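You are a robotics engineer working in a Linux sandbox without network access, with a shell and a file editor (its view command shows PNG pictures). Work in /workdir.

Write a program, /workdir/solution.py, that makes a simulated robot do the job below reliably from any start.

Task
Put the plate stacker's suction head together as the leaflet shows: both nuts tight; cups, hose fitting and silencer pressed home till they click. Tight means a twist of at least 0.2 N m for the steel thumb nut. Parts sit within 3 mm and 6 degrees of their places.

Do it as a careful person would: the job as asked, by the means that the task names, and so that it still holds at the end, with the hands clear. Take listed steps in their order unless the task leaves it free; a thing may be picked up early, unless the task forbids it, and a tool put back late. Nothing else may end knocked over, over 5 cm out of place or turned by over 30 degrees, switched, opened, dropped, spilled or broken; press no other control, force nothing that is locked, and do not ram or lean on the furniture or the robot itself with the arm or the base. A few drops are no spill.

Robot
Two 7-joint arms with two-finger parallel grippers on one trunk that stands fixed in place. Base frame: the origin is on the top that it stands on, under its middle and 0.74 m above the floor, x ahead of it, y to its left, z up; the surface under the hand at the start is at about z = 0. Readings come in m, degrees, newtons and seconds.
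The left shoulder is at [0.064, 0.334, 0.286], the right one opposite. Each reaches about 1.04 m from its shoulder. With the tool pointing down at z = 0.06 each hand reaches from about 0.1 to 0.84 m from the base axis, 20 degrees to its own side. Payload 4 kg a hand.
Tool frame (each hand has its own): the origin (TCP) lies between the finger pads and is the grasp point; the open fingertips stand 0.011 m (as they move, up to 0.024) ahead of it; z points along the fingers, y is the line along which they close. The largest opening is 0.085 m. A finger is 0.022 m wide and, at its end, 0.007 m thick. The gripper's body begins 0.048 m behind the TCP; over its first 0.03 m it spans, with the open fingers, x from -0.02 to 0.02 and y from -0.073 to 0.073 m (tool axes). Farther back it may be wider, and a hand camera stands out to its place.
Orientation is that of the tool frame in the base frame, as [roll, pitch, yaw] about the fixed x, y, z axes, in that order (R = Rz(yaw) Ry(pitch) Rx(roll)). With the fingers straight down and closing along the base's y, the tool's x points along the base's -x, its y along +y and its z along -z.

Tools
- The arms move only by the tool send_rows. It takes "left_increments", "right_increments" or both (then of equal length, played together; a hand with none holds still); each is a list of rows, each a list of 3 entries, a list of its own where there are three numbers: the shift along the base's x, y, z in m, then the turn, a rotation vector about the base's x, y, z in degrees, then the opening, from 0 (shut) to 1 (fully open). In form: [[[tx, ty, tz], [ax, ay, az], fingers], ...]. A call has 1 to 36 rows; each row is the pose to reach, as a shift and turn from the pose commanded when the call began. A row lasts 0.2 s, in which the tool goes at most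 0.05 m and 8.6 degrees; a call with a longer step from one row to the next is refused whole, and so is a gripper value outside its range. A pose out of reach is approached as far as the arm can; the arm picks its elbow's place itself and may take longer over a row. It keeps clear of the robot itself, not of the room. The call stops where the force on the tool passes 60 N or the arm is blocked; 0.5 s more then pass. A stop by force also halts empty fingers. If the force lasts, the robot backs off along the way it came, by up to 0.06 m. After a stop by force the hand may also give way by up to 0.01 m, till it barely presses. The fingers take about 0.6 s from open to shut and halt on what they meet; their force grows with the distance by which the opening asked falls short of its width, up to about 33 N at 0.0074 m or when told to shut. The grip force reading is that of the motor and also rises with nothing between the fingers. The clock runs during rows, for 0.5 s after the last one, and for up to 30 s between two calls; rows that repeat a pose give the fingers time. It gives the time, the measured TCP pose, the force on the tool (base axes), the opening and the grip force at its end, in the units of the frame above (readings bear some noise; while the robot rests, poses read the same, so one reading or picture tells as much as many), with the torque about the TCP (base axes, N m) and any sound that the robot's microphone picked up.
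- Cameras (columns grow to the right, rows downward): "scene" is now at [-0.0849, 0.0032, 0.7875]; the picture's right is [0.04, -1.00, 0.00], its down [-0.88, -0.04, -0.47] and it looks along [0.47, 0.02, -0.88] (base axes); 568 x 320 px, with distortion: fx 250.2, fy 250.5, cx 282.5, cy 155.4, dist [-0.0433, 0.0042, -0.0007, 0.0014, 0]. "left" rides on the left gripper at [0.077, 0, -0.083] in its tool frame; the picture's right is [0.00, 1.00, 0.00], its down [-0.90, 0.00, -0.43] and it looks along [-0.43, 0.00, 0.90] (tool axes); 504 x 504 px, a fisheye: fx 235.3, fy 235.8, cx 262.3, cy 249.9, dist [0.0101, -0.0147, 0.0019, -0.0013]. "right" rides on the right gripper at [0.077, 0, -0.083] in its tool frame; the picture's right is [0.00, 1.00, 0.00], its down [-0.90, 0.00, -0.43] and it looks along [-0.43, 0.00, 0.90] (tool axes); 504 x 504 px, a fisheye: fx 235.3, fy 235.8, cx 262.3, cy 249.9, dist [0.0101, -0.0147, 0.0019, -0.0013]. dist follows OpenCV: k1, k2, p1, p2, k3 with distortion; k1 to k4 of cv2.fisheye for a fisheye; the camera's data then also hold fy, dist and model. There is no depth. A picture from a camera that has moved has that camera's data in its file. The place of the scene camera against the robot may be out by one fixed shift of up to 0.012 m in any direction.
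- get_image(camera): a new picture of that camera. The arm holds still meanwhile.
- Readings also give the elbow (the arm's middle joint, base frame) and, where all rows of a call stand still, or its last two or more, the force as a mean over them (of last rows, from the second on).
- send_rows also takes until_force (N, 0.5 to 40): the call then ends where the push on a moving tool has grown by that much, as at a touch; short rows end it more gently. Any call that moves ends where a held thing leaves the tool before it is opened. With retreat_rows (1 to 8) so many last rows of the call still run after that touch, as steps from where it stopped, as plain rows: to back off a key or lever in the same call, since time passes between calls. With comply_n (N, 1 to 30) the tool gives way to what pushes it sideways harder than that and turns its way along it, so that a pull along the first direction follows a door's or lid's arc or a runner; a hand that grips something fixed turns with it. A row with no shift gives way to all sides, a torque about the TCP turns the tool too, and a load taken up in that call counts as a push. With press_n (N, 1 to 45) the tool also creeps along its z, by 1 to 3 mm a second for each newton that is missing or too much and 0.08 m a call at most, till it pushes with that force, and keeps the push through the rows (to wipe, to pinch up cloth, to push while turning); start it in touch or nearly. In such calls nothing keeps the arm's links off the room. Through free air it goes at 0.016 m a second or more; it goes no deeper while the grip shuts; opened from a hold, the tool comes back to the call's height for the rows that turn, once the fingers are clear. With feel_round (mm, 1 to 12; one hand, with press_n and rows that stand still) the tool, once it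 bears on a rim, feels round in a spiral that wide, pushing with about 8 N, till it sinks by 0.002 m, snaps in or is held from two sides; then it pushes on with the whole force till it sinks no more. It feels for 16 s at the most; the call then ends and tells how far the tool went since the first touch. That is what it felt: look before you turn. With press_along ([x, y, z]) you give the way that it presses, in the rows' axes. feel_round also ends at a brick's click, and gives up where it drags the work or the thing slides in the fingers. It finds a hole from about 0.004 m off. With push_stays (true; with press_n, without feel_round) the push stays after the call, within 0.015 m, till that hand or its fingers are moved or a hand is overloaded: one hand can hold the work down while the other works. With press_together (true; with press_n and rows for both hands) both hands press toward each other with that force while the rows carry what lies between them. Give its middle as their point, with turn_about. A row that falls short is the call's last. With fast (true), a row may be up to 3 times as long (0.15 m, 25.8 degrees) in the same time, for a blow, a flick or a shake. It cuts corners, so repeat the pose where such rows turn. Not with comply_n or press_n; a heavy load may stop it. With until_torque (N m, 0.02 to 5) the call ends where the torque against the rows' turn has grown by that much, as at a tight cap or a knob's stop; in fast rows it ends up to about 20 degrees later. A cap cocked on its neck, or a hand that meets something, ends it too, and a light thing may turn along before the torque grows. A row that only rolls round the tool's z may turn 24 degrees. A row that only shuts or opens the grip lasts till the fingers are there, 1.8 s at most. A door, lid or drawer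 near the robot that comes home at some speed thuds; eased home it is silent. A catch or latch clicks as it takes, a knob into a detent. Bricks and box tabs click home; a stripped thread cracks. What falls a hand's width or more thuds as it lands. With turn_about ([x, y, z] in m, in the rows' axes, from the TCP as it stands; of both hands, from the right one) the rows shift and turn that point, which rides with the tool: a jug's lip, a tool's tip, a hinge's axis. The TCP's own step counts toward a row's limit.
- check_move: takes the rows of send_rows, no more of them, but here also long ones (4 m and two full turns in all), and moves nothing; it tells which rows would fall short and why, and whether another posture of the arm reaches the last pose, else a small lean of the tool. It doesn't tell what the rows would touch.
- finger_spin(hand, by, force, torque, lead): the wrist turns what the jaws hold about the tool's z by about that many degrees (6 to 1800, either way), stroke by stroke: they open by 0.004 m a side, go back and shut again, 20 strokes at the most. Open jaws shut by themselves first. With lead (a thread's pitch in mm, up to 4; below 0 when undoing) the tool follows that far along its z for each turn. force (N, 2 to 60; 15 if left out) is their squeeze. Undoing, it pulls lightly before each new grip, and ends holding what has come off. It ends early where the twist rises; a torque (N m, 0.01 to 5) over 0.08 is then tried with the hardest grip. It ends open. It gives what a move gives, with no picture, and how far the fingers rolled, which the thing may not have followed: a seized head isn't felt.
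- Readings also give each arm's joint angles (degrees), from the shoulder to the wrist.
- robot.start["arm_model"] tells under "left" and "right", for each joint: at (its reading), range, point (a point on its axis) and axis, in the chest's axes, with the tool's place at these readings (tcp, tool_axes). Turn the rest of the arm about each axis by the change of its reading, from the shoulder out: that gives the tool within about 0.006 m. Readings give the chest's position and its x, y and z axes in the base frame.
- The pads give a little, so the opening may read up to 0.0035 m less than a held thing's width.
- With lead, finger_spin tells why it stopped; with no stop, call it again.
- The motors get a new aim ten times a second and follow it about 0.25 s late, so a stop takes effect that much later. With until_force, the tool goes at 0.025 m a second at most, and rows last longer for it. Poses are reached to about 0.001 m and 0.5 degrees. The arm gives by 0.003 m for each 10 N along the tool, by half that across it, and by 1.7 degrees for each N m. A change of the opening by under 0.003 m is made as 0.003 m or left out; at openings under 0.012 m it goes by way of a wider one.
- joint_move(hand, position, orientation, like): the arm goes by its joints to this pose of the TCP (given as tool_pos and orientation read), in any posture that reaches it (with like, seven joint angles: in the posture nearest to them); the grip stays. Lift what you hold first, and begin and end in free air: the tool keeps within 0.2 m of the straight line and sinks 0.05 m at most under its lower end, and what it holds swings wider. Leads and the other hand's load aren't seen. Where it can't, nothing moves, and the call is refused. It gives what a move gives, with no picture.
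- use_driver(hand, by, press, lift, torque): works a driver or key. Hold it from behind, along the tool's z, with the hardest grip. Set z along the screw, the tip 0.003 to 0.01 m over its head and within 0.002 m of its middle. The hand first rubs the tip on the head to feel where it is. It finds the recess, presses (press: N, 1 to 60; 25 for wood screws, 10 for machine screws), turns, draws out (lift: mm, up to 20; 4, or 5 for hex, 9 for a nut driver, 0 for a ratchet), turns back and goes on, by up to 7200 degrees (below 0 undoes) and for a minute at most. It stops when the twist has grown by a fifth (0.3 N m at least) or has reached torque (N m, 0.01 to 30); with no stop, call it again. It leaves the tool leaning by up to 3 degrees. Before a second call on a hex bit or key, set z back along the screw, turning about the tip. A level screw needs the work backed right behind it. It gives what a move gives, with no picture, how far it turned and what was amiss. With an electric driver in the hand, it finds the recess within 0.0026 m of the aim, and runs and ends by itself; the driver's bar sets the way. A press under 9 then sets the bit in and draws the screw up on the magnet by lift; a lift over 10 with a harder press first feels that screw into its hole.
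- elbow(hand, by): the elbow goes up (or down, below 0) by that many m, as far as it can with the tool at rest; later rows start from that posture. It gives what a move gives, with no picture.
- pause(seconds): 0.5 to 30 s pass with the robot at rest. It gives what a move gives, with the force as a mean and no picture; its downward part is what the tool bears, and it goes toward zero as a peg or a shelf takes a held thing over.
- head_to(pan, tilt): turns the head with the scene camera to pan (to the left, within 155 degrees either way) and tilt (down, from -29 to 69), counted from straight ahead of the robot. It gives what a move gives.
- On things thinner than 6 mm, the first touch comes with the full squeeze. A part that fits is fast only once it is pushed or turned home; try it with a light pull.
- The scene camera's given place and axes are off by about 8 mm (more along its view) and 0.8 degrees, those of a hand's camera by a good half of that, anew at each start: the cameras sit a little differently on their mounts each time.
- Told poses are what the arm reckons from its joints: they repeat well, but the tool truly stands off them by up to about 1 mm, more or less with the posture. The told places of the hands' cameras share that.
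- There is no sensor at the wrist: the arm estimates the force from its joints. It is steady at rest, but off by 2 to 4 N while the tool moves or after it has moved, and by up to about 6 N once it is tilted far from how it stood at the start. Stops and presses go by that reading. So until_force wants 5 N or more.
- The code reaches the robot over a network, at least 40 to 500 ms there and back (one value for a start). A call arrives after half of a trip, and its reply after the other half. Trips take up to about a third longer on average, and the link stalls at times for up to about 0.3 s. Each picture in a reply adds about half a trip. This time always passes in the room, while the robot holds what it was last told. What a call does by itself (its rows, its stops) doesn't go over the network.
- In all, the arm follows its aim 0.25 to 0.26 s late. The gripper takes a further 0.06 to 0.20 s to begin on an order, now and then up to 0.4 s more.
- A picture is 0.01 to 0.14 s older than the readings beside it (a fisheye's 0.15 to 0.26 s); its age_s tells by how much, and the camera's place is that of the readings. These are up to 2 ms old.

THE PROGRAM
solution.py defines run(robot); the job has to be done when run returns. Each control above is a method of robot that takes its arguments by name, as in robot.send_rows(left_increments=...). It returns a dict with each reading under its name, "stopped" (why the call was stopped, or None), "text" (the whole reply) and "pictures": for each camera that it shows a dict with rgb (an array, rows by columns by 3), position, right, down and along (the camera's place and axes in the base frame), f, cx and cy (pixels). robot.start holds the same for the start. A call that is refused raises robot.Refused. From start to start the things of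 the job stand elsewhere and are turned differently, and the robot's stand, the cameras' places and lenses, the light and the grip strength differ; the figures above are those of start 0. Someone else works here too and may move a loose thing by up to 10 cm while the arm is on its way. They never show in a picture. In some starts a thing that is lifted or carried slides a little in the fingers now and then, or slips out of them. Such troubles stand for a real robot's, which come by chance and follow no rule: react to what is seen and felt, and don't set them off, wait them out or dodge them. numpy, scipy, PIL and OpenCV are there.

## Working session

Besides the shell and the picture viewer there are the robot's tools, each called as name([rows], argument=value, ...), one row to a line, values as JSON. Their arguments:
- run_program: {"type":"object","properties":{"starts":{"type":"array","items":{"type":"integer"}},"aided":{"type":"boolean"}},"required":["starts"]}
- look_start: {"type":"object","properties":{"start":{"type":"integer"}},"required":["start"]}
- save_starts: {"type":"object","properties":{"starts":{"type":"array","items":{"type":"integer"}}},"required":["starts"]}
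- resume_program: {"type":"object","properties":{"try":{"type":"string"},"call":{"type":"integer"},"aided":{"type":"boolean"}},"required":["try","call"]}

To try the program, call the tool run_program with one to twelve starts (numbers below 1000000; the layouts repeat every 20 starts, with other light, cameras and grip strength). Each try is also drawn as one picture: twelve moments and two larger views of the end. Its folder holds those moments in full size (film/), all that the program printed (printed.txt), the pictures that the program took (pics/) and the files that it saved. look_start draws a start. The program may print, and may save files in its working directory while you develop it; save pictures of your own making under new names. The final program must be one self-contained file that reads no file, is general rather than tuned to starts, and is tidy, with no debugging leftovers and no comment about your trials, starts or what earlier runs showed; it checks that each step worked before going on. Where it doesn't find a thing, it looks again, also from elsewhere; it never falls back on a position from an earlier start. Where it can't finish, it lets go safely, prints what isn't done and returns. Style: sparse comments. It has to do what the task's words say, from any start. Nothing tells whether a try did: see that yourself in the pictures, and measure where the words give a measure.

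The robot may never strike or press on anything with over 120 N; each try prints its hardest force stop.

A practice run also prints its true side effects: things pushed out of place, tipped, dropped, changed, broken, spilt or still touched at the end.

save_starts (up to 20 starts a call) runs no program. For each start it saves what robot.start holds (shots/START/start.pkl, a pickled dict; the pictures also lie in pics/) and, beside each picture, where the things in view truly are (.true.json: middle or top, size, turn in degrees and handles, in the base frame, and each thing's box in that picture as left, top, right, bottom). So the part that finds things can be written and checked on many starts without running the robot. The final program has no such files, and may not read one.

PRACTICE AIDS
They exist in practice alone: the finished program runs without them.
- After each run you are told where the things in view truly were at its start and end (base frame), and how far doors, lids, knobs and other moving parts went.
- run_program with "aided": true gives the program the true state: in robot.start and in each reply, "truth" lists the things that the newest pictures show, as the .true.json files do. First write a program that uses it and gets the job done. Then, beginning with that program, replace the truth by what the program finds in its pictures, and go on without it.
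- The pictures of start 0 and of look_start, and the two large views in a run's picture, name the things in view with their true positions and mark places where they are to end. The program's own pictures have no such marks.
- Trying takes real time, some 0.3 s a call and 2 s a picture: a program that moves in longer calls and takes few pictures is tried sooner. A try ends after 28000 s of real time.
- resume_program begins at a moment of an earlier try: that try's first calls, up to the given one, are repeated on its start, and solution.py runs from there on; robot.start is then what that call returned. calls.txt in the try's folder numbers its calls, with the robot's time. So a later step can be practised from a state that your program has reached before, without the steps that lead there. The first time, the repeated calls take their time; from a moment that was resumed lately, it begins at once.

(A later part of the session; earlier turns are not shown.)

View /workdir/pics/scenes0.png

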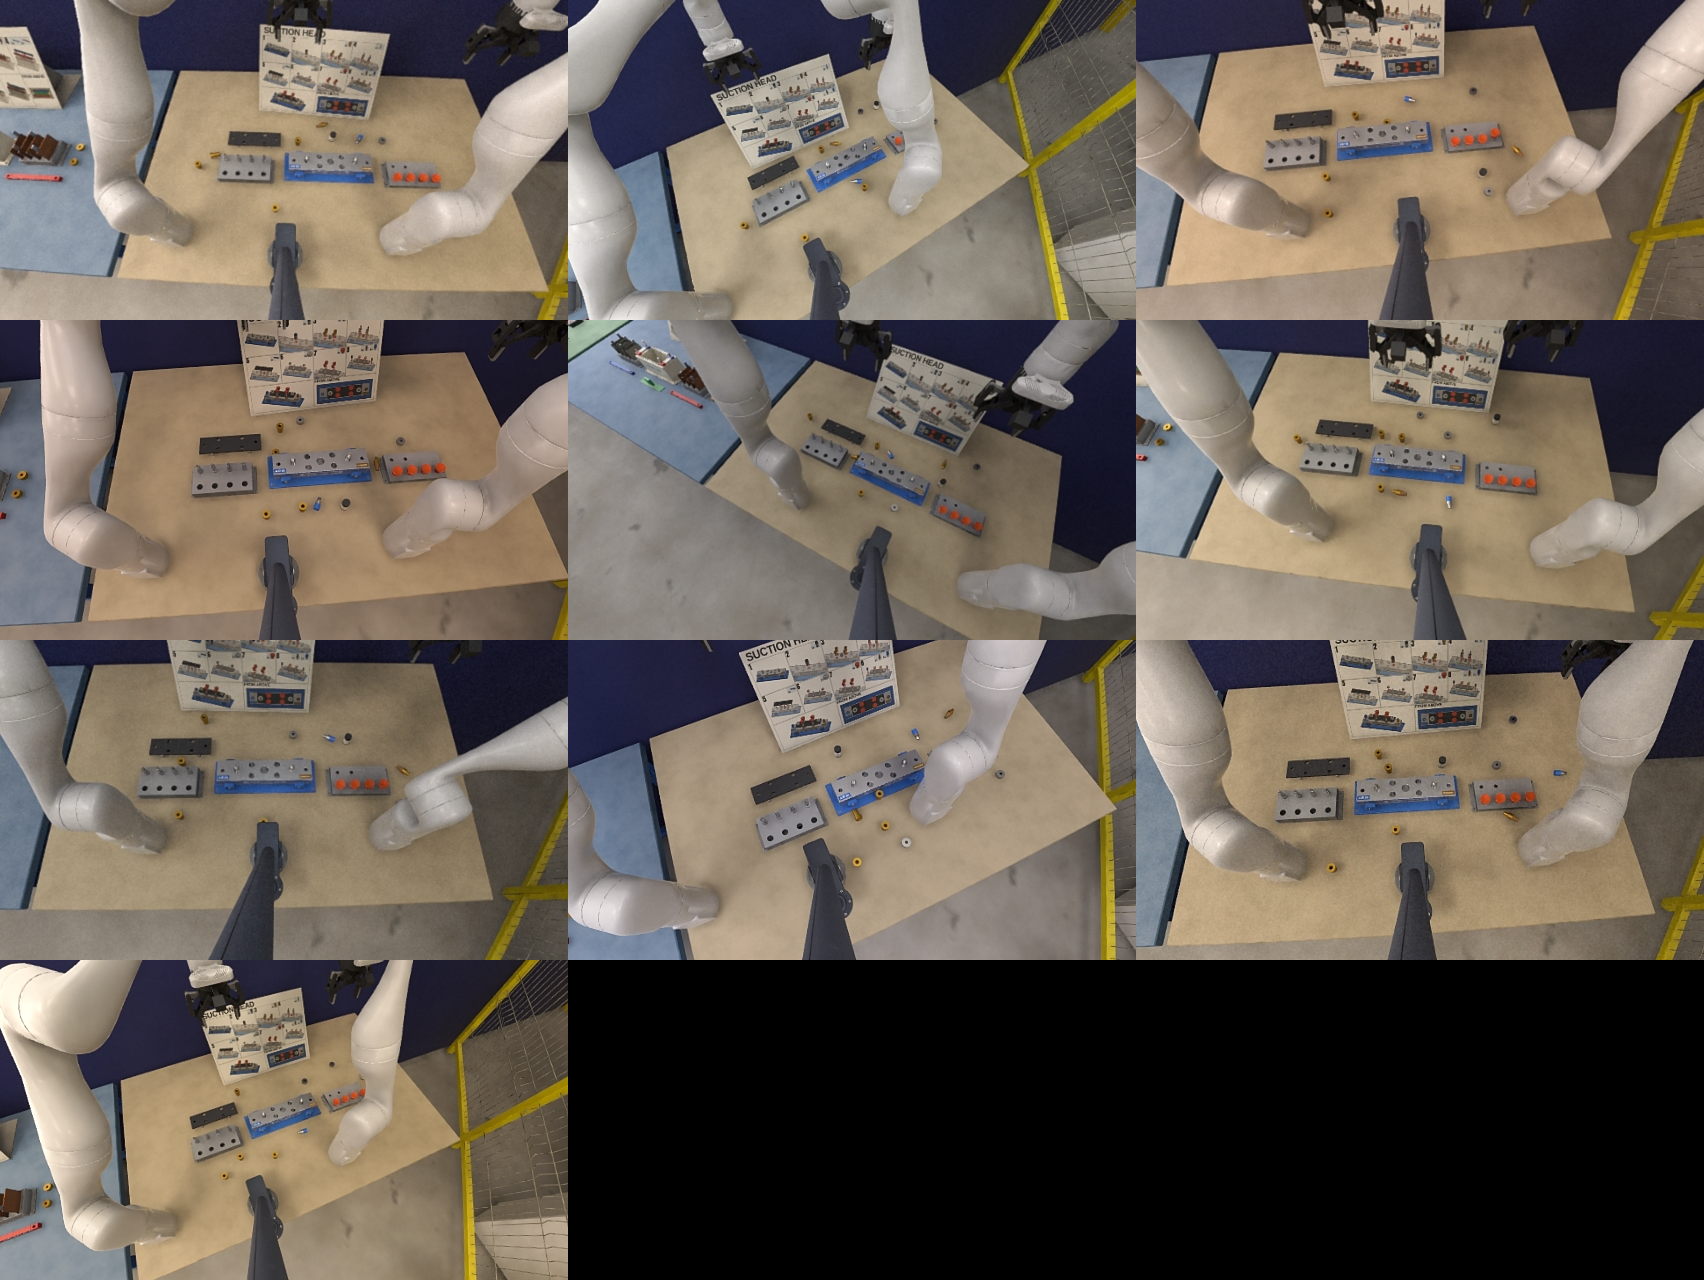

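View /workdir/pics/scenes1.png

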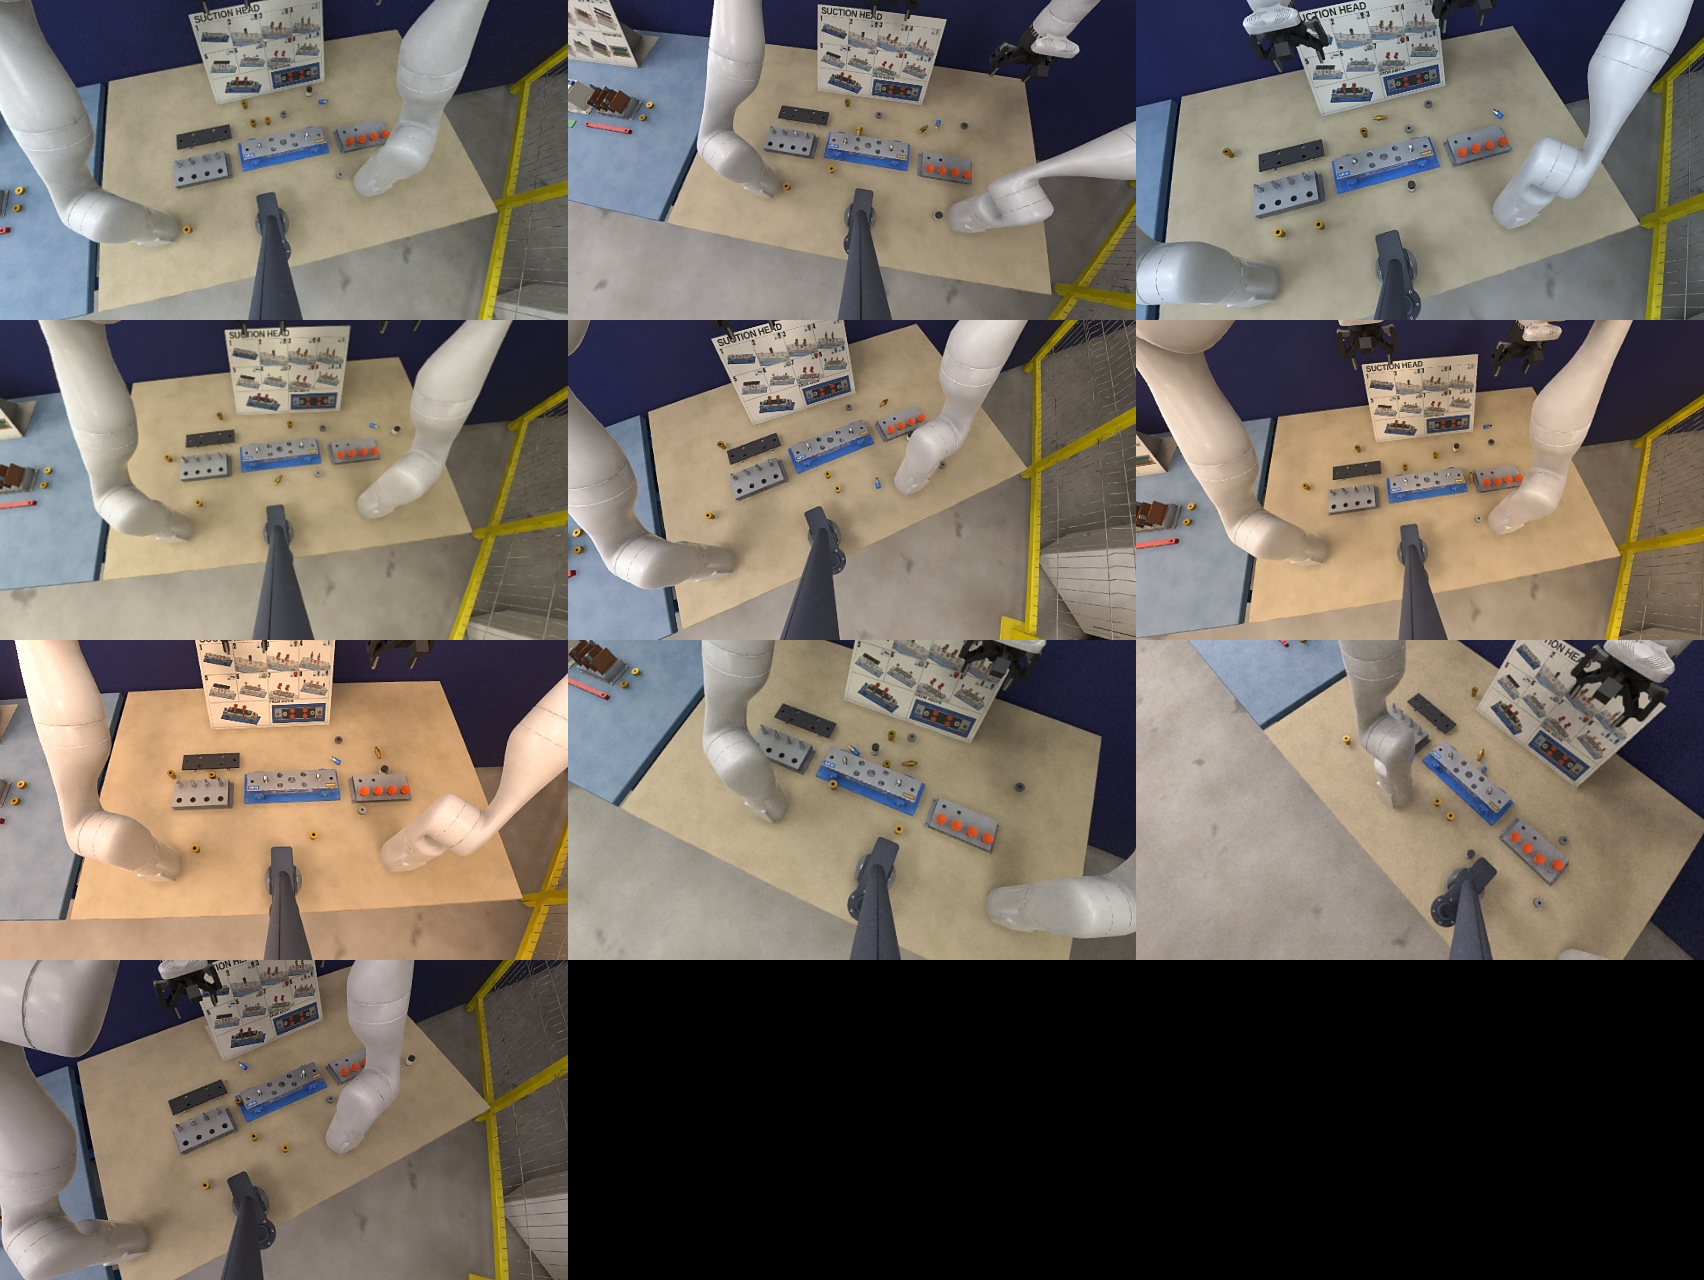

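```bash
cd /workdir; python3 -c "
import json,glob,pickle
for s in range(20):
    seen={}
    for c in ['scene','left','right']:
        for t in json.load(open(f'shots/{s}/pics/000_{c}.true.json'))['things']:
            seen[(t['name'],tuple(t['centre']))]=t
    st=pickle.load(open(f'shots/{s}/start.pkl','rb'))
    kp=[t for t in seen.values() if t['name']=='keeper plate'][0]
    print(s,'KP',kp['centre'][:2],kp['yaw'],'L',st['left_tool_pos'],st['left_orientation'][2],'R',st['right_tool_pos'],st['right_orientation'][2],st['head pan, tilt'], st['chest position'])
    o=[]
    for k,t in sorted(seen.items()):
        if t['name'] in('keeper plate',):continue
        if t['name']=='plunger stem' and t['yaw']==-90: continue
        if t['name']=='suction cup' and t['yaw']==-90: continue
        c=t['centre']
        o.append('%s(%d,%d,%d%s)'%(t['name'].split()[-1],c[0]*1000,c[1]*1000,c[2]*1000,' T%d'%t['tilt'] if t['tilt'] else ''))
    print('    ',' '.join(o))
"
```

```text
0 KP [0.39, 0.12] -90.0 L [0.4591, -0.0152, 0.3823] 179.9 R [0.4607, -0.5081, 0.3344] -179.9 [2.5, 61.8] [0.0001, -0.0002, 0.2857]
     filter(406,-159,19) bush(136,34,16) bush(277,301,16) bush(324,254,9 T83) bush(381,-35,16) nut(116,-448,8) nut(402,-340,8)
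1 KP [0.39, 0.02] -90.0 L [0.5423, -0.0218, 0.3079] 179.9 R [0.4048, -0.4316, 0.3154] 179.9 [-30.1, 58.7] [0.0001, 0.0001, 0.2857]
     filter(471,-493,19) bush(112,15,16) bush(166,-242,16) bush(248,175,16) bush(387,-179,16) nut(276,-666,8) nut(484,-419,8) cup(260,-455,31)
2 KP [0.39, 0.32] -90.0 L [0.3669, 0.0831, 0.3701] 179.9 R [0.4621, -0.2865, 0.3083] 179.9 [-5.8, 66.6] [0.0, -0.0001, 0.2856]
     filter(144,-224,19) bush(72,227,16) bush(181,236,16) bush(337,45,24) bush(381,147,16) nut(90,-234,8) nut(444,-254,8) cup(264,-284,31)
3 KP [0.39, 0.12] -90.0 L [0.5434, -0.0108, 0.3014] 180.0 R [0.3573, -0.5285, 0.35] 179.9 [-3.8, 64.6] [0.0001, -0.0, 0.2861]
     filter(167,-196,19) bush(153,22,16) bush(168,-78,16) bush(337,-16,24) bush(433,-36,16) nut(360,-405,8) nut(462,-103,8)
4 KP [0.39, 0.32] -90.0 L [0.3853, 0.2508, 0.3802] 180.0 R [0.3558, -0.123, 0.3694] 179.9 [27.4, 64.8] [-0.0, -0.0002, 0.2857]
     filter(356,-125,19) bush(174,126,16) bush(303,217,13 T60) bush(390,161,16) bush(390,485,16) nut(184,-4,8) nut(497,-232,8)
5 KP [0.39, 0.32] -90.0 L [0.3641, 0.0922, 0.3432] 179.9 R [0.4226, -0.1817, 0.3478] 180.0 [7.1, 64.5] [0.0, -0.0, 0.2858]
     filter(482,-187,19) bush(189,161,16) bush(332,464,16) bush(373,122,16) bush(379,191,16) nut(406,-27,8) nut(478,73,8)
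6 KP [0.34, 0.27] -90.0 L [0.4531, 0.077, 0.3076] 180.0 R [0.3911, -0.3772, 0.3155] 179.9 [-1.8, 68.8] [0.0001, 0.0, 0.2857]
     filter(358,-248,19) bush(93,13,16) bush(118,250,16) bush(283,258,16) bush(435,202,16) nut(147,-386,8) nut(381,-79,8)
7 KP [0.29, 0.02] -90.0 L [0.4601, -0.0054, 0.3733] -179.9 R [0.4049, -0.499, 0.3091] -180.0 [-23.2, 68.6] [0.0, 0.0, 0.2856]
     filter(324,-168,19) bush(-5,-84,16) bush(54,-195,16) bush(120,-140,9 T83) bush(141,-219,24) nut(-9,-229,8) nut(59,-588,8) cup(162,-586,31) cup(166,-455,31)
8 KP [0.34, 0.27] -90.0 L [0.459, 0.02, 0.3824] 179.7 R [0.3958, -0.4179, 0.2877] 180.0 [-4.1, 67.0] [-0.0, -0.0, 0.2859]
     filter(331,-102,19) bush(39,211,16) bush(130,43,16) bush(320,58,16) bush(371,88,16) nut(317,-266,8) nut(479,-347,8)
9 KP [0.39, 0.07] -90.0 L [0.4549, -0.0661, 0.3818] 179.9 R [0.4678, -0.4851, 0.3387] 179.9 [-22.6, 62.1] [-0.0001, -0.0001, 0.2859]
     filter(331,-597,19) bush(135,93,16) bush(140,-97,16) bush(181,22,16) bush(457,-50,16) nut(408,-343,8) nut(448,-502,8)
10 KP [0.34, 0.17] -90.0 L [0.4595, -0.004, 0.3823] 179.9 R [0.4247, -0.4219, 0.365] -180.0 [-13.1, 67.9] [0.0, -0.0, 0.2858]
     filter(435,-233,19) bush(38,249,16) bush(347,-59,16) bush(350,-7,16) bush(433,10,16) nut(102,-247,8) nut(367,-120,8)
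11 KP [0.34, 0.27] -90.0 L [0.5433, 0.0072, 0.3151] 179.9 R [0.4202, -0.3439, 0.2729] 179.9 [9.1, 68.2] [0.0001, 0.0001, 0.2858]
     filter(49,-245,19) bush(58,255,16) bush(143,120,16) bush(309,50,9 T83) bush(420,114,16) nut(392,-12,8) nut(403,-338,8)
12 KP [0.39, 0.22] -90.0 L [0.4511, 0.0908, 0.2887] 180.0 R [0.4563, -0.2956, 0.2988] 179.9 [-15.2, 62.8] [0.0, -0.0, 0.2857]
     filter(195,-93,19) bush(159,165,16) bush(167,268,16) bush(402,-2,16) bush(448,400,16) nut(383,-137,8) nut(457,-222,8)
13 KP [0.39, 0.22] -90.0 L [0.4595, -0.0229, 0.3823] -179.9 R [0.4712, -0.3993, 0.3534] 180.0 [-6.3, 68.8] [-0.0002, 0.0001, 0.2858]
     filter(333,-500,19) bush(133,259,16) bush(321,376,16) bush(411,-94,16) bush(486,180,16) nut(196,-167,8) nut(384,-221,8)
14 KP [0.39, 0.12] -90.0 L [0.4589, -0.0323, 0.3826] -179.9 R [0.4001, -0.4825, 0.3822] -180.0 [-25.1, 68.8] [0.0001, 0.0001, 0.2858]
     filter(204,-416,19) bush(124,-96,16) bush(185,-85,16) bush(208,319,16) bush(446,224,16) nut(60,-469,8) nut(417,-265,8)
15 KP [0.34, 0.17] -90.0 L [0.4585, 0.036, 0.3822] -180.0 R [0.4417, -0.3775, 0.3222] 179.5 [-8.5, 63.6] [0.0001, -0.0001, 0.2859]
     filter(377,-236,19) bush(296,362,16) bush(319,-19,16) bush(357,-147,16) bush(436,161,16) nut(78,-249,8) nut(388,-393,8)
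16 KP [0.39, 0.22] -90.0 L [0.5387, 0.0714, 0.3105] -180.0 R [0.4606, -0.2893, 0.3176] 179.9 [-2.4, 65.5] [-0.0001, 0.0, 0.2858]
     filter(326,-336,19) bush(98,243,16) bush(123,-93,16) bush(332,210,16) bush(344,343,16) nut(198,-248,8) nut(458,-211,8)
17 KP [0.34, 0.37] -90.0 L [0.5049, 0.3716, 0.2929] 180.0 R [0.4559, -0.0567, 0.2731] -180.0 [23.4, 68.8] [0.0001, 0.0001, 0.2858]
     filter(330,133,19) bush(131,-15,16) bush(176,196,16) bush(291,82,24) bush(394,106,16) nut(393,-292,8) nut(420,48,8)
18 KP [0.34, 0.47] -90.0 L [0.3634, 0.4859, 0.3739] 179.9 R [0.3694, 0.0727, 0.3657] 180.0 [45.9, 67.8] [-0.0001, -0.0001, 0.2858]
     filter(77,48,19) bush(57,579,16) bush(114,162,16) bush(119,219,16) bush(515,428,16) nut(117,-166,8) nut(305,-113,8) cup(222,-135,31)
19 KP [0.39, 0.02] -90.0 L [0.4531, -0.0797, 0.2977] 180.0 R [0.4503, -0.4826, 0.3098] 180.0 [-27.0, 65.9] [-0.0, -0.0001, 0.2858]
     filter(194,-704,19) bush(102,-158,16) bush(104,93,16) bush(176,-89,16) bush(306,-93,24) nut(177,-610,8) nut(189,-370,8)
```

```bash
cd /workdir; mkdir -p dev; cat > dev/geo.py <<'EOF'
import numpy as np, cv2, json, pickle
from PIL import Image
class Cam:
    def __init__(s,p):
        s.p=np.array(p['position'],float)
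        R=np.array([p['right'],p['down'],p['along']],float).T
        u,_,vt=np.linalg.svd(R); s.R=u@vt
        s.K=np.array([[p['f'],0,p['cx']],[0,p.get('fy',p['f']),p['cy']],[0,0,1.]])
        s.D=np.array(p['dist'],float); s.fish=p.get('model')=='fisheye'
        s.rgb=p.get('rgb')
    def proj(s,P):
        P=np.asarray(P,float); sh=P.shape[:-1]
        q=(P.reshape(-1,3)-s.p)@s.R
        if s.fish:
            r=np.hypot(q[:,0],q[:,1])+1e-12; th=np.arctan2(r,q[:,2]); t2=th*th
            td=th*(1+t2*(s.D[0]+t2*(s.D[1]+t2*(s.D[2]+t2*s.D[3]))))
            x=q[:,0]/r*td; y=q[:,1]/r*td
        else:
            a=q[:,0]/q[:,2]; b=q[:,1]/q[:,2]; r2=a*a+b*b; k1,k2,p1,p2,k3=s.D
            f=1+r2*(k1+r2*(k2+r2*k3))
            x=a*f+2*p1*a*b+p2*(r2+2*a*a); y=b*f+p1*(r2+2*b*b)+2*p2*a*b
        return np.stack([s.K[0,0]*x+s.K[0,2],s.K[1,1]*y+s.K[1,2]],-1).reshape(sh+(2,))
    def ray(s,uv):
        uv=np.asarray(uv,float); sh=uv.shape[:-1]; uv=uv.reshape(-1,2)
        if s.fish:
            x=(uv[:,0]-s.K[0,2])/s.K[0,0]; y=(uv[:,1]-s.K[1,2])/s.K[1,1]
            td=np.hypot(x,y)+1e-12; th=td.copy()
            for _ in range(8):
                t2=th*th; th=td/(1+t2*(s.D[0]+t2*(s.D[1]+t2*(s.D[2]+t2*s.D[3]))))
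            d=np.stack([x/td*np.sin(th),y/td*np.sin(th),np.cos(th)],-1)
        else:
            n=cv2.undistortPoints(uv.reshape(-1,1,2),s.K,s.D).reshape(-1,2)
            d=np.c_[n,np.ones(len(n))]; d/=np.linalg.norm(d,axis=1,keepdims=True)
        return (d@s.R.T).reshape(sh+(3,))
    def hit(s,uv,z):
        d=s.ray(uv); t=(z-s.p[2])/d[...,2]; return s.p+d*t[...,None]
    def ortho(s,x0,x1,y0,y1,z,res,img=None):
        xs=np.arange(x1,x0,-res); ys=np.arange(y1,y0,-res)
        X,Y=np.meshgrid(xs,ys,indexing='ij')
        uv=s.proj(np.stack([X,Y,np.full_like(X,z)],-1)).astype(np.float32)
        return cv2.remap(s.rgb if img is None else img,uv[...,0],uv[...,1],cv2.INTER_CUBIC)
def load(png):
    p=json.load(open(png[:-4]+'.json')); p['rgb']=np.array(Image.open(png).convert('RGB')); return Cam(p)
def tri(cams,uvs):
    A=np.zeros((3,3)); b=np.zeros(3)
    for c,uv in zip(cams,uvs):
        d=c.ray(np.array(uv,float)); M=np.eye(3)-np.outer(d,d); A+=M; b+=M@c.p
    return np.linalg.solve(A,b)
EOF
python3 -c "
import sys; sys.path.insert(0,'dev')
from geo import *
s=load('shots/0/pics/000_scene.png'); l=load('shots/0/pics/000_left.png')
print(tri([s,l],[(260,110),(331,204)]),tri([s,l],[(376,118),(131,204)]),tri([s,l],[(260,25),(340,368)]),tri([s,l],[(390,33),(82,340)]))
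print(s.hit(np.array([[285,178],[373,183],[287,153]]),0.01))
"
```

```text
[0.48059904 0.10801297 0.0700736 ] [ 0.48919924 -0.31122588  0.02354728] [0.71412138 0.116185   0.239605  ] [ 0.63527539 -0.3054335   0.27866056]
[[ 0.24556321  0.00902417  0.01      ]
 [ 0.23969851 -0.28570256  0.01      ]
 [ 0.34159721  0.0056153   0.01      ]]
```

```bash
cd /workdir; cat > dev/base.py <<'EOF'
import numpy as np
from scipy.spatial.transform import Rotation as Rot

def ori(yaw=0.0, tilt=0.0):
    return Rot.from_euler('z', yaw, degrees=True) * Rot.from_euler('y', -tilt, degrees=True) * Rot.from_euler('xyz', [180, 0, 180], degrees=True)

class Arm:
    def __init__(s, robot, hand):
        s.robot, s.hand = robot, hand
        s.sync(robot.start)
        s.g = min(1.0, robot.start[hand + '_grip_width'] / 0.085)
    def sync(s, r):
        s.p = np.array(r[s.hand + '_tool_pos']); s.R = Rot.from_euler('xyz', r[s.hand + '_orientation'], degrees=True)
    def go(s, p=None, R=None, g=None, step=0.04, hold=0, **kw):
        p = s.p if p is None else np.array(p, float); R = s.R if R is None else R
        if g is not None: s.g = g
        d = p - s.p; rv = (R * s.R.inv()).as_rotvec(degrees=True)
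        n = int(max(1, np.ceil(np.linalg.norm(d) / step), np.ceil(np.linalg.norm(rv) / 8)))
        rows = [[list(map(float, d * k / n)), list(map(float, rv * k / n)), s.g] for k in range(1, n + 1)]
        rows += [rows[-1]] * hold
        r = s.robot.send_rows(**{s.hand + '_increments': rows}, **kw)
        if r['stopped']: s.sync(r); print('STOP', r['stopped'])
        else: s.p, s.R = p, R
        s.last = r
        return r
    def cam_at(s, c, R):
        return s.go(np.array(c) - R.apply([0.077, 0, -0.083]), R, hold=1)
EOF
cat dev/base.py > solution.py; cat >> solution.py <<'EOF'

def run(robot):
    L, Rr = Arm(robot, 'left'), Arm(robot, 'right')
    r = L.cam_at([0.33, 0.0, 0.30], ori(0, 30)); print(r['text'], r.keys(), r['pictures'].keys())
    r = robot.get_image(camera='left'); print(r['text'], r.keys())
    for y, z, x in [(-0.1, .30, .33), (-0.1, .22, .33), (0.0, .22, .33), (0.0, .17, .33), (-0.1, .17, .33), (-0.2, .2, .33)]:
        r = L.cam_at([x, y, z], ori(0, 30)); print(r['left_tool_pos'])
        robot.get_image(camera='left')
    for x, y, z in [(0.25, -0.14, 0.27), (0.25, -0.08, 0.2), (0.25, -0.2, 0.2), (0.25, 0.0, 0.22), (0.25, 0.12, 0.22), (0.27, 0.25, 0.22)]:
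        r = L.cam_at([x, y, z], ori(0, 0)); print(r['left_tool_pos'])
        robot.get_image(camera='left')
    L.go([0.35, 0.3, 0.3], ori())
    for x, y, z in [(0.22, -0.42, 0.2), (0.35, -0.25, 0.18), (0.38, -0.12, 0.18)]:
        r = Rr.cam_at([x, y, z], ori(0, -10)); print(r['right_tool_pos'])
        robot.get_image(camera='right')
    robot.get_image(camera='scene')
EOF
```

```text
(no output)
```

run_program(starts=[0], aided=true)

```text
start 0: the program ran to its end; ended at 39 s after 34 calls; force stops 0; side effects: none; picture: runs/002_start0/film.png
truly, at the start (base frame, m): guide bush middle [0.324, 0.254, 0.009], turned -140.0 degrees; plunger stem middle [0.294, 0.203, 0.039], turned -90.0 degrees; guide bush middle [0.381, -0.035, 0.016], turned 134.0 degrees; plunger stem middle [0.294, 0.161, 0.039], turned -90.0 degrees; guide bush middle [0.136, 0.034, 0.016], turned 156.0 degrees; plunger stem middle [0.294, 0.119, 0.039], turned -90.0 degrees; guide bush middle [0.277, 0.301, 0.016], turned -57.0 degrees; plunger stem middle [0.294, 0.077, 0.039], turned -90.0 degrees; dust filter middle [0.406, -0.159, 0.019], turned 51.0 degrees; keeper plate middle [0.39, 0.12, 0.015], turned -90.0 degrees; suction cup middle [0.248, -0.357, 0.031], turned -90.0 degrees; suction cup middle [0.248, -0.399, 0.031], turned -90.0 degrees; suction cup middle [0.248, -0.441, 0.031], turned -90.0 degrees; suction cup middle [0.248, -0.483, 0.031], turned -90.0 degrees; steel thumb nut middle [0.116, -0.448, 0.008], turned -152.0 degrees; steel thumb nut middle [0.402, -0.34, 0.008], turned -108.0 degrees
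truly, at the end (base frame, m): guide bush middle [0.324, 0.254, 0.009], turned -140.0 degrees; plunger stem middle [0.294, 0.203, 0.039], turned -90.0 degrees; guide bush middle [0.381, -0.035, 0.016], turned 134.0 degrees; plunger stem middle [0.294, 0.161, 0.039], turned -90.0 degrees; guide bush middle [0.136, 0.034, 0.016], turned 156.0 degrees; plunger stem middle [0.294, 0.119, 0.039], turned -90.0 degrees; guide bush middle [0.277, 0.301, 0.016], turned -57.0 degrees; plunger stem middle [0.294, 0.077, 0.039], turned -90.0 degrees; dust filter middle [0.406, -0.159, 0.019], turned 51.0 degrees; keeper plate middle [0.39, 0.12, 0.015], turned -90.0 degrees; suction cup middle [0.248, -0.357, 0.031], turned -90.0 degrees; suction cup middle [0.248, -0.399, 0.031], turned -90.0 degrees; suction cup middle [0.248, -0.441, 0.031], turned -90.0 degrees; steel thumb nut middle [0.402, -0.34, 0.008], turned -108.0 degrees; hose fitting middle [0.406, -0.256, 0.008], turned -123.0 degrees; silencer middle [0.464, -0.125, 0.009], turned 71.0 degrees
t: 1.9
left_tool_pos: [0.4383, 0.0004, 0.2666]
left_orientation: [-180.0, 29.9, -179.9]
left_wrist_force: [0.6, 0.6, 3.1]
left_ft_torque: [0.04, 0.23, -0.05]
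left_grip_width: 0.0851
left_finger_force: 0.1
left_joint angles: [62.8, 17.1, 9.3, 102.2, 29.8, 46.8, 107.6]
left_elbow: [0.122, 0.2219, 0.6881]
right_tool_pos: [0.4607, -0.508, 0.3343]
right_orientation: [-179.9, 0.1, -179.9]
right_wrist_force: [0.0, 0.0, 0.0]
right_ft_torque: [0.01, 0.0, -0.01]
right_grip_width: 0.0851
right_finger_force: 0.1
right_joint angles: [6.2, 20.2, 44.3, 81.6, -14.1, 83.7, -142.1]
right_elbow: [0.2099, -0.3211, 0.6791]
left joints allow a turn about the tool's z of: [70.0, -360.0]
chest position: [0.0001, -0.0002, 0.2857]
chest axes: [[1.0, 0.0, 0.0], [0.0, 1.0, 0.0], [0.0, 0.0, 1.0]]
head pan, tilt: [2.5, 61.8] dict_keys(['stopped', 'text', 't', 'left_tool_pos', 'left_orientation', 'left_wrist_force', 'left_ft_torque', 'left_grip_width', 'left_finger_force', 'left_joint angles', 'left_elbow', 'right_tool_pos', 'right_orientation', 'right_wrist_force', 'right_ft_torque', 'right_grip_width', 'right_finger_force', 'right_joint angles', 'right_elbow', "left joints allow a turn about the tool's z of", 'chest position', 'chest axes', 'head pan, tilt', 'truth', 'pictures']) dict_keys([])
taken dict_keys(['stopped', 'text', 'taken', 'truth', 'pictures'])
[0.438, -0.1003, 0.2666]
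[0.4378, -0.0997, 0.186]
[0.4382, 0.0004, 0.1867]
[0.4381, -0.0002, 0.1365]
[0.4379, -0.1, 0.1367]
[0.4378, -0.1999, 0.1664]
[0.3269, -0.1397, 0.1874]
[0.3271, -0.0797, 0.1166]
[0.3261, -0.2005, 0.117]
[0.3269, 0.0002, 0.137]
[0.3267, 0.1201, 0.1373]
[0.3467, 0.2505, 0.137]
[0.2806, -0.4194, 0.1051]
[0.4113, -0.2496, 0.0849]
[0.4409, -0.1194, 0.085]
```

```bash
cd /workdir; ls runs/002_start0 runs/002_start0/*/; cat runs/002_start0/calls.txt | head -10; python3 -c "
from PIL import Image
import glob
fs=sorted(glob.glob('runs/002_start0/pics/*left.png'))
im=Image.new('RGB',(504*4,504*2))
for i,f in enumerate(fs[1:9] if '000' in fs[0].split('/')[-1] else fs[:8]): im.paste(Image.open(f).rotate(180),((i%4)*504,(i//4)*504)); print(f)
im.save('pics/a.png')
"
```

```text
runs/002_start0:
calls.txt
film
film.png
pics
printed.txt
solution.py

runs/002_start0/film/:
00_0s.png
01_6s.png
02_6s.png
03_12s.png
04_19s.png
05_24s.png
06_24s.png
07_30s.png
08_36s.png
09_39s.png
10_39s.png
11_39s.png

runs/002_start0/pics/:
000_left.json
000_left.png
000_right.json
000_right.png
000_scene.json
000_scene.png
002_left.json
002_left.png
004_left.json
004_left.png
007_left.json
007_left.png
009_left.json
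009_left.png
011_left.json
011_left.png
014_left.json
014_left.png
016_left.json
016_left.png
018_left.json
018_left.png
021_left.json
021_left.png
023_left.json
023_left.png
025_left.json
025_left.png
028_left.json
028_left.png
030_left.json
030_left.png
034_right.json
034_right.png
037_right.json
037_right.png
039_right.json
039_right.png
040_scene.json
040_scene.png
1 1.9 s send_rows
2 2.2 s get_image
3 4.1 s send_rows
4 4.4 s get_image
5 6.0 s send_rows
6 6.3 s get_image
7 8.1 s send_rows
8 8.5 s get_image
9 10.0 s send_rows
10 10.4 s get_image
runs/002_start0/pics/002_left.png
runs/002_start0/pics/004_left.png
runs/002_start0/pics/007_left.png
runs/002_start0/pics/009_left.png
runs/002_start0/pics/011_left.png
runs/002_start0/pics/014_left.png
runs/002_start0/pics/016_left.png
runs/002_start0/pics/018_left.png
```

View /workdir/pics/a.png

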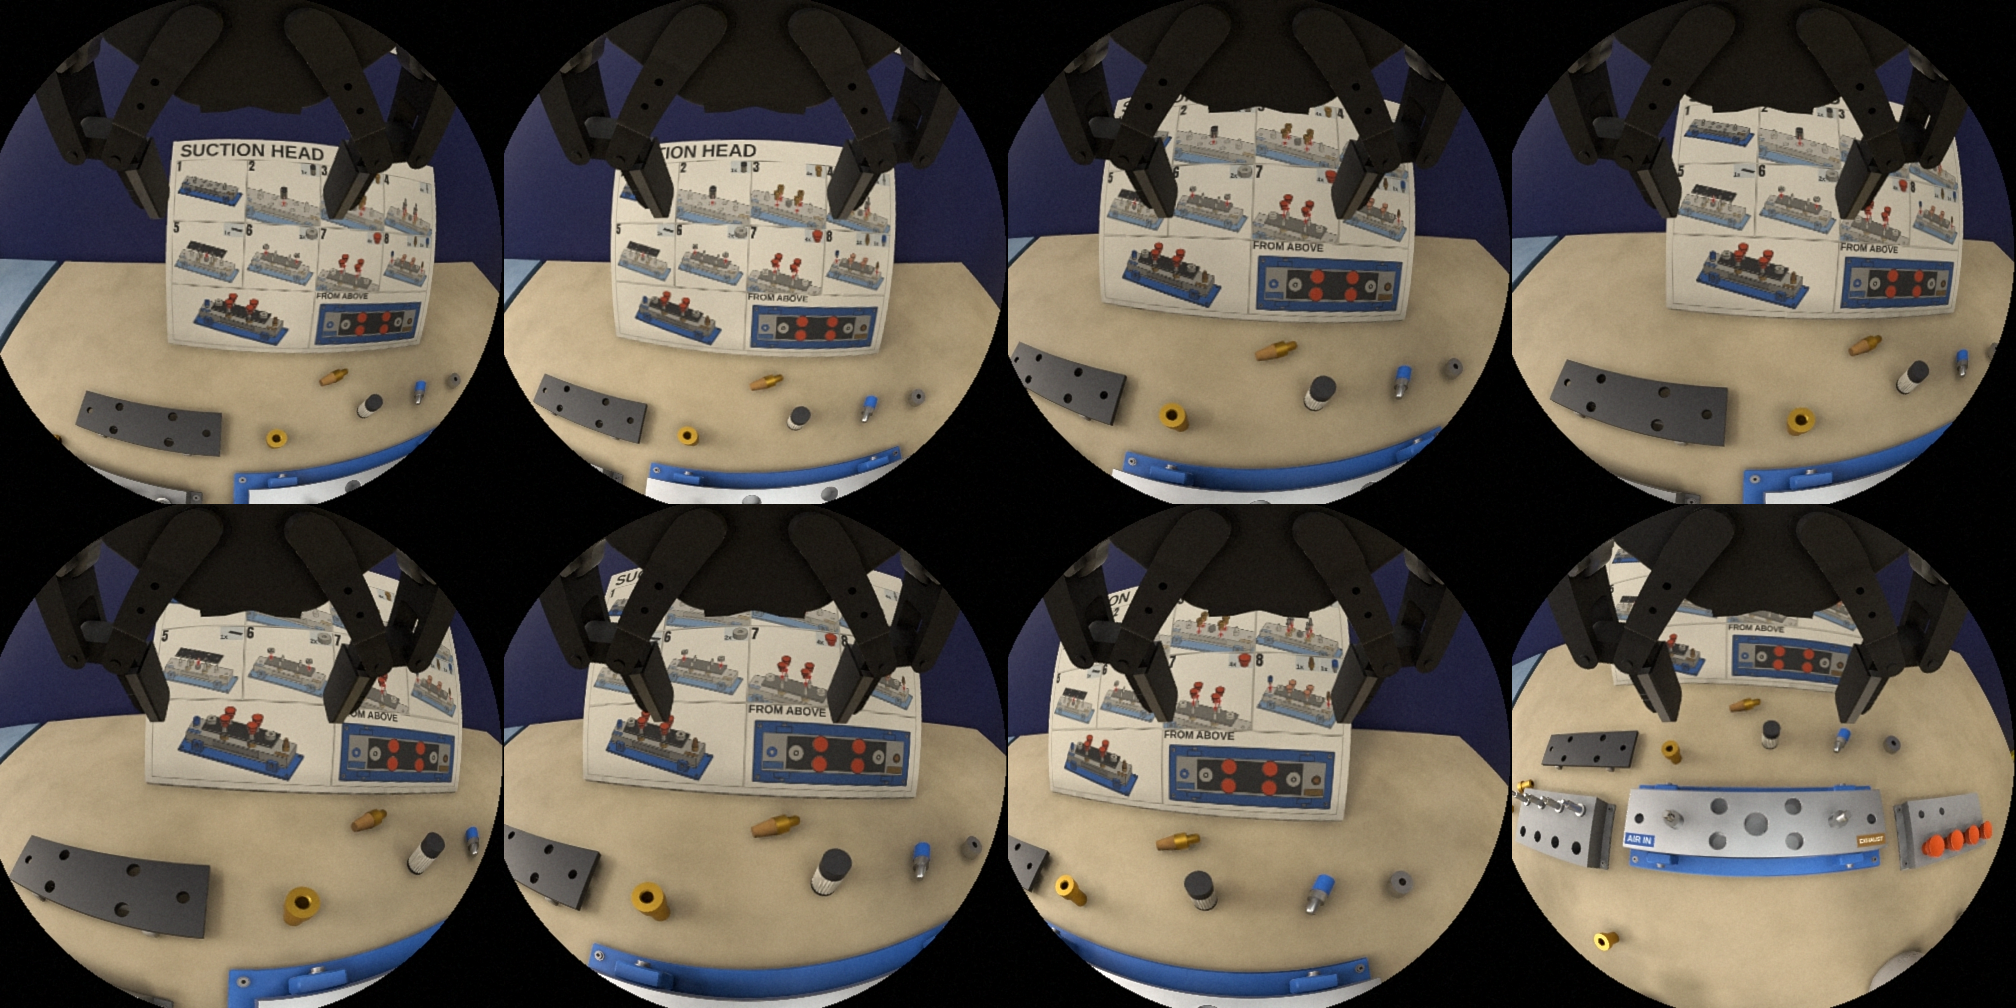

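```bash
cd /workdir; python3 -c "
from PIL import Image
import glob
fs=sorted(glob.glob('runs/002_start0/pics/*left.png'))[9:]+sorted(glob.glob('runs/002_start0/pics/*right.png'))[1:]
im=Image.new('RGB',(504*4,504*2))
for i,f in enumerate(fs): im.paste(Image.open(f).rotate(180),((i%4)*504,(i//4)*504)); print(f)
im.save('pics/a.png')
import sys; sys.path.insert(0,'dev')
from geo import *
P='runs/002_start0/pics/'
a=load(P+'002_left.png'); b=load(P+'004_left.png'); c=load(P+'011_left.png')
f=lambda u,v:(503-u,503-v)
print(tri([a,b,c],[f(168,343),f(616-504,337),f(147,781-504)]))
print(tri([a,b,c],[f(422,347),f(879-504,352),f(457,792-504)]))
print(tri([a,b],[f(434,167),f(893-504,155)]))
"
```

```text
runs/002_start0/pics/021_left.png
runs/002_start0/pics/023_left.png
runs/002_start0/pics/025_left.png
runs/002_start0/pics/028_left.png
runs/002_start0/pics/030_left.png
runs/002_start0/pics/034_right.png
runs/002_start0/pics/037_right.png
runs/002_start0/pics/039_right.png
[0.51878205 0.1072999  0.00769841]
[ 4.88775227e-01 -3.08156851e-01 -1.30792945e-04]
[ 0.63419923 -0.31308001  0.26033042]
```

View /workdir/pics/a.png

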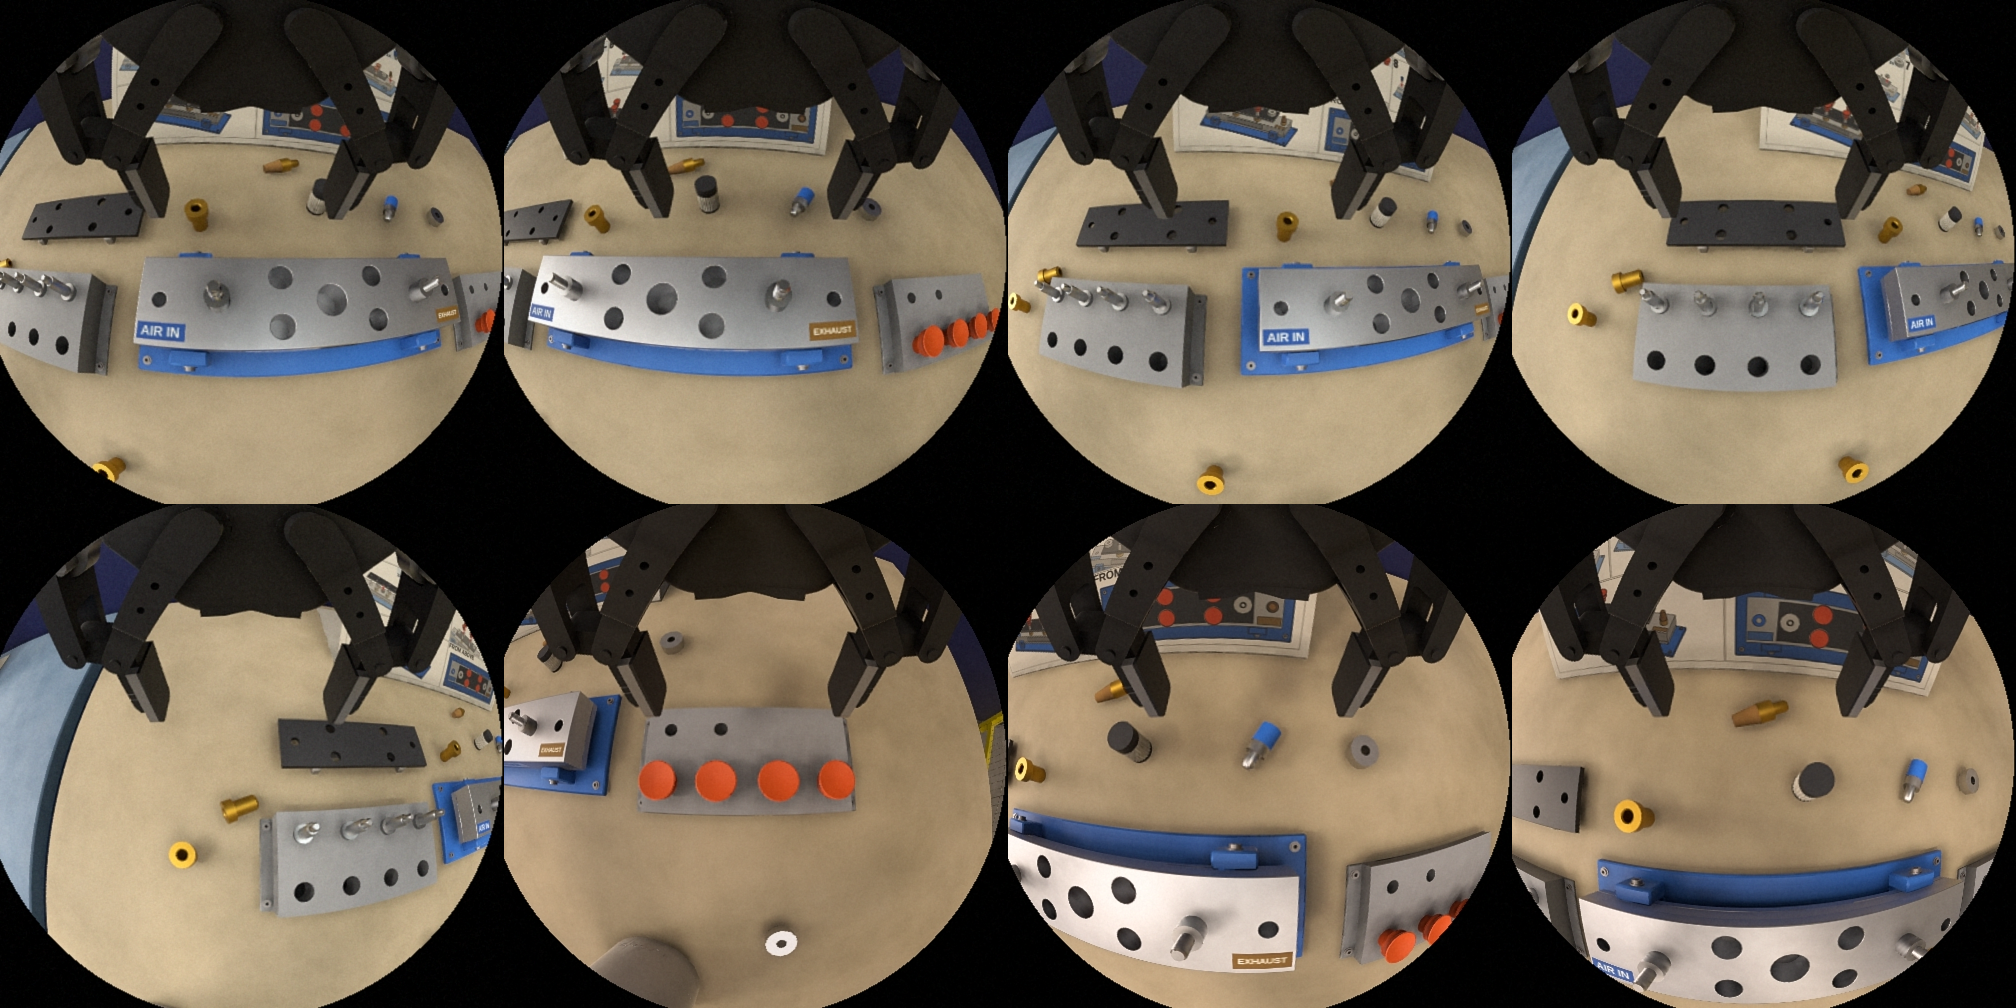

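```bash
cd /workdir; cat dev/base.py > solution.py; cat >> solution.py <<'EOF'

def run(robot):
    L, Rr = Arm(robot, 'left'), Arm(robot, 'right')
    O = np.array([0.519, 0.107, 0.003]); U = np.array([-0.03, -0.415, 0]); U /= np.linalg.norm(U)
    V = np.array([0.145, -0.0105, 0.26]); V /= np.linalg.norm(V); N = np.cross(U, V)
    print(N)
    Rr.go([0.35, -0.6, 0.35])
    L.cam_at([0.35, 0.05, 0.35], ori(0, 55))
    for v, us, tilt, d in [(0.22, [0.055, 0.158, 0.262, 0.365], 55, 0.115), (0.14, [0.365, 0.262, 0.158, 0.055], 55, 0.115), (0.06, [0.12, 0.32], 50, 0.125)]:
        for u in us:
            c = O + U * u + V * v + N * d
            r = L.cam_at(c, ori(-4, tilt)); print(c, r['left_tool_pos'], r['left_orientation'])
            robot.get_image(camera='left')
EOF
```

```text
(no output)
```

run_program(starts=[0], aided=true)

```text
start 0: the program ran to its end; ended at 28 s after 22 calls; force stops 0; side effects: none; picture: runs/003_start0/film.png
truly, at the start (base frame, m): guide bush middle [0.324, 0.254, 0.009], turned -140.0 degrees; plunger stem middle [0.294, 0.203, 0.039], turned -90.0 degrees; guide bush middle [0.381, -0.035, 0.016], turned 134.0 degrees; plunger stem middle [0.294, 0.161, 0.039], turned -90.0 degrees; guide bush middle [0.136, 0.034, 0.016], turned 156.0 degrees; plunger stem middle [0.294, 0.119, 0.039], turned -90.0 degrees; guide bush middle [0.277, 0.301, 0.016], turned -57.0 degrees; plunger stem middle [0.294, 0.077, 0.039], turned -90.0 degrees; dust filter middle [0.406, -0.159, 0.019], turned 51.0 degrees; keeper plate middle [0.39, 0.12, 0.015], turned -90.0 degrees; suction cup middle [0.248, -0.357, 0.031], turned -90.0 degrees; suction cup middle [0.248, -0.399, 0.031], turned -90.0 degrees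; suction cup middle [0.248, -0.441, 0.031], turned -90.0 degrees; suction cup middle [0.248, -0.483, 0.031], turned -90.0 degrees; steel thumb nut middle [0.116, -0.448, 0.008], turned -152.0 degrees; steel thumb nut middle [0.402, -0.34, 0.008], turned -108.0 degrees
truly, at the end (base frame, m): guide bush middle [0.324, 0.254, 0.009], turned -140.0 degrees; plunger stem middle [0.294, 0.203, 0.039], turned -90.0 degrees; guide bush middle [0.381, -0.035, 0.016], turned 134.0 degrees; plunger stem middle [0.294, 0.161, 0.039], turned -90.0 degrees; guide bush middle [0.136, 0.034, 0.016], turned 156.0 degrees; plunger stem middle [0.294, 0.119, 0.039], turned -90.0 degrees; plunger stem middle [0.294, 0.077, 0.039], turned -90.0 degrees; dust filter middle [0.406, -0.159, 0.019], turned 51.0 degrees; keeper plate middle [0.39, 0.12, 0.015], turned -90.0 degrees; suction cup middle [0.248, -0.357, 0.031], turned -90.0 degrees; suction cup middle [0.248, -0.399, 0.031], turned -90.0 degrees; suction cup middle [0.248, -0.441, 0.031], turned -90.0 degrees; suction cup middle [0.248, -0.483, 0.031], turned -90.0 degrees; steel thumb nut middle [0.116, -0.448, 0.008], turned -152.0 degrees; steel thumb nut middle [0.402, -0.34, 0.008], turned -108.0 degrees; hose fitting middle [0.406, -0.256, 0.008], turned -123.0 degrees
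[-0.87054948  0.06293129  0.48804021]
[0.52200969 0.05162556 0.25114528] [0.6337, 0.0447, 0.2658] [-179.7, 54.8, 176.2]
[ 0.51458329 -0.05110636  0.25114528] [0.6266, -0.0589, 0.2668] [-179.7, 54.8, 176.1]
[ 0.50708478 -0.15483568  0.25114528] [0.6193, -0.1623, 0.2667] [-179.7, 54.8, 176.1]
[ 0.49965838 -0.25756761  0.25114528] [0.6114, -0.2658, 0.2663] [-179.8, 55.1, 176.2]
[ 0.46071713 -0.25474773  0.18131958] [0.5731, -0.2623, 0.1966] [-179.7, 55.1, 176.2]
[ 0.46814353 -0.1520158   0.18131958] [0.5799, -0.1597, 0.1968] [-179.6, 55.1, 176.3]
[ 0.47564204 -0.04828648  0.18131958] [0.5871, -0.0557, 0.1972] [-179.6, 55.1, 176.3]
[0.48306844 0.05444545 0.18131958] [0.5951, 0.0467, 0.1971] [-179.7, 55.1, 176.2]
[ 0.43073513 -0.00693618  0.11637429] [0.543, -0.0147, 0.1218] [179.9, 50.1, 176.0]
[ 0.41631493 -0.20641565  0.11637429] [0.5287, -0.2143, 0.1219] [179.9, 50.0, 176.0]
```

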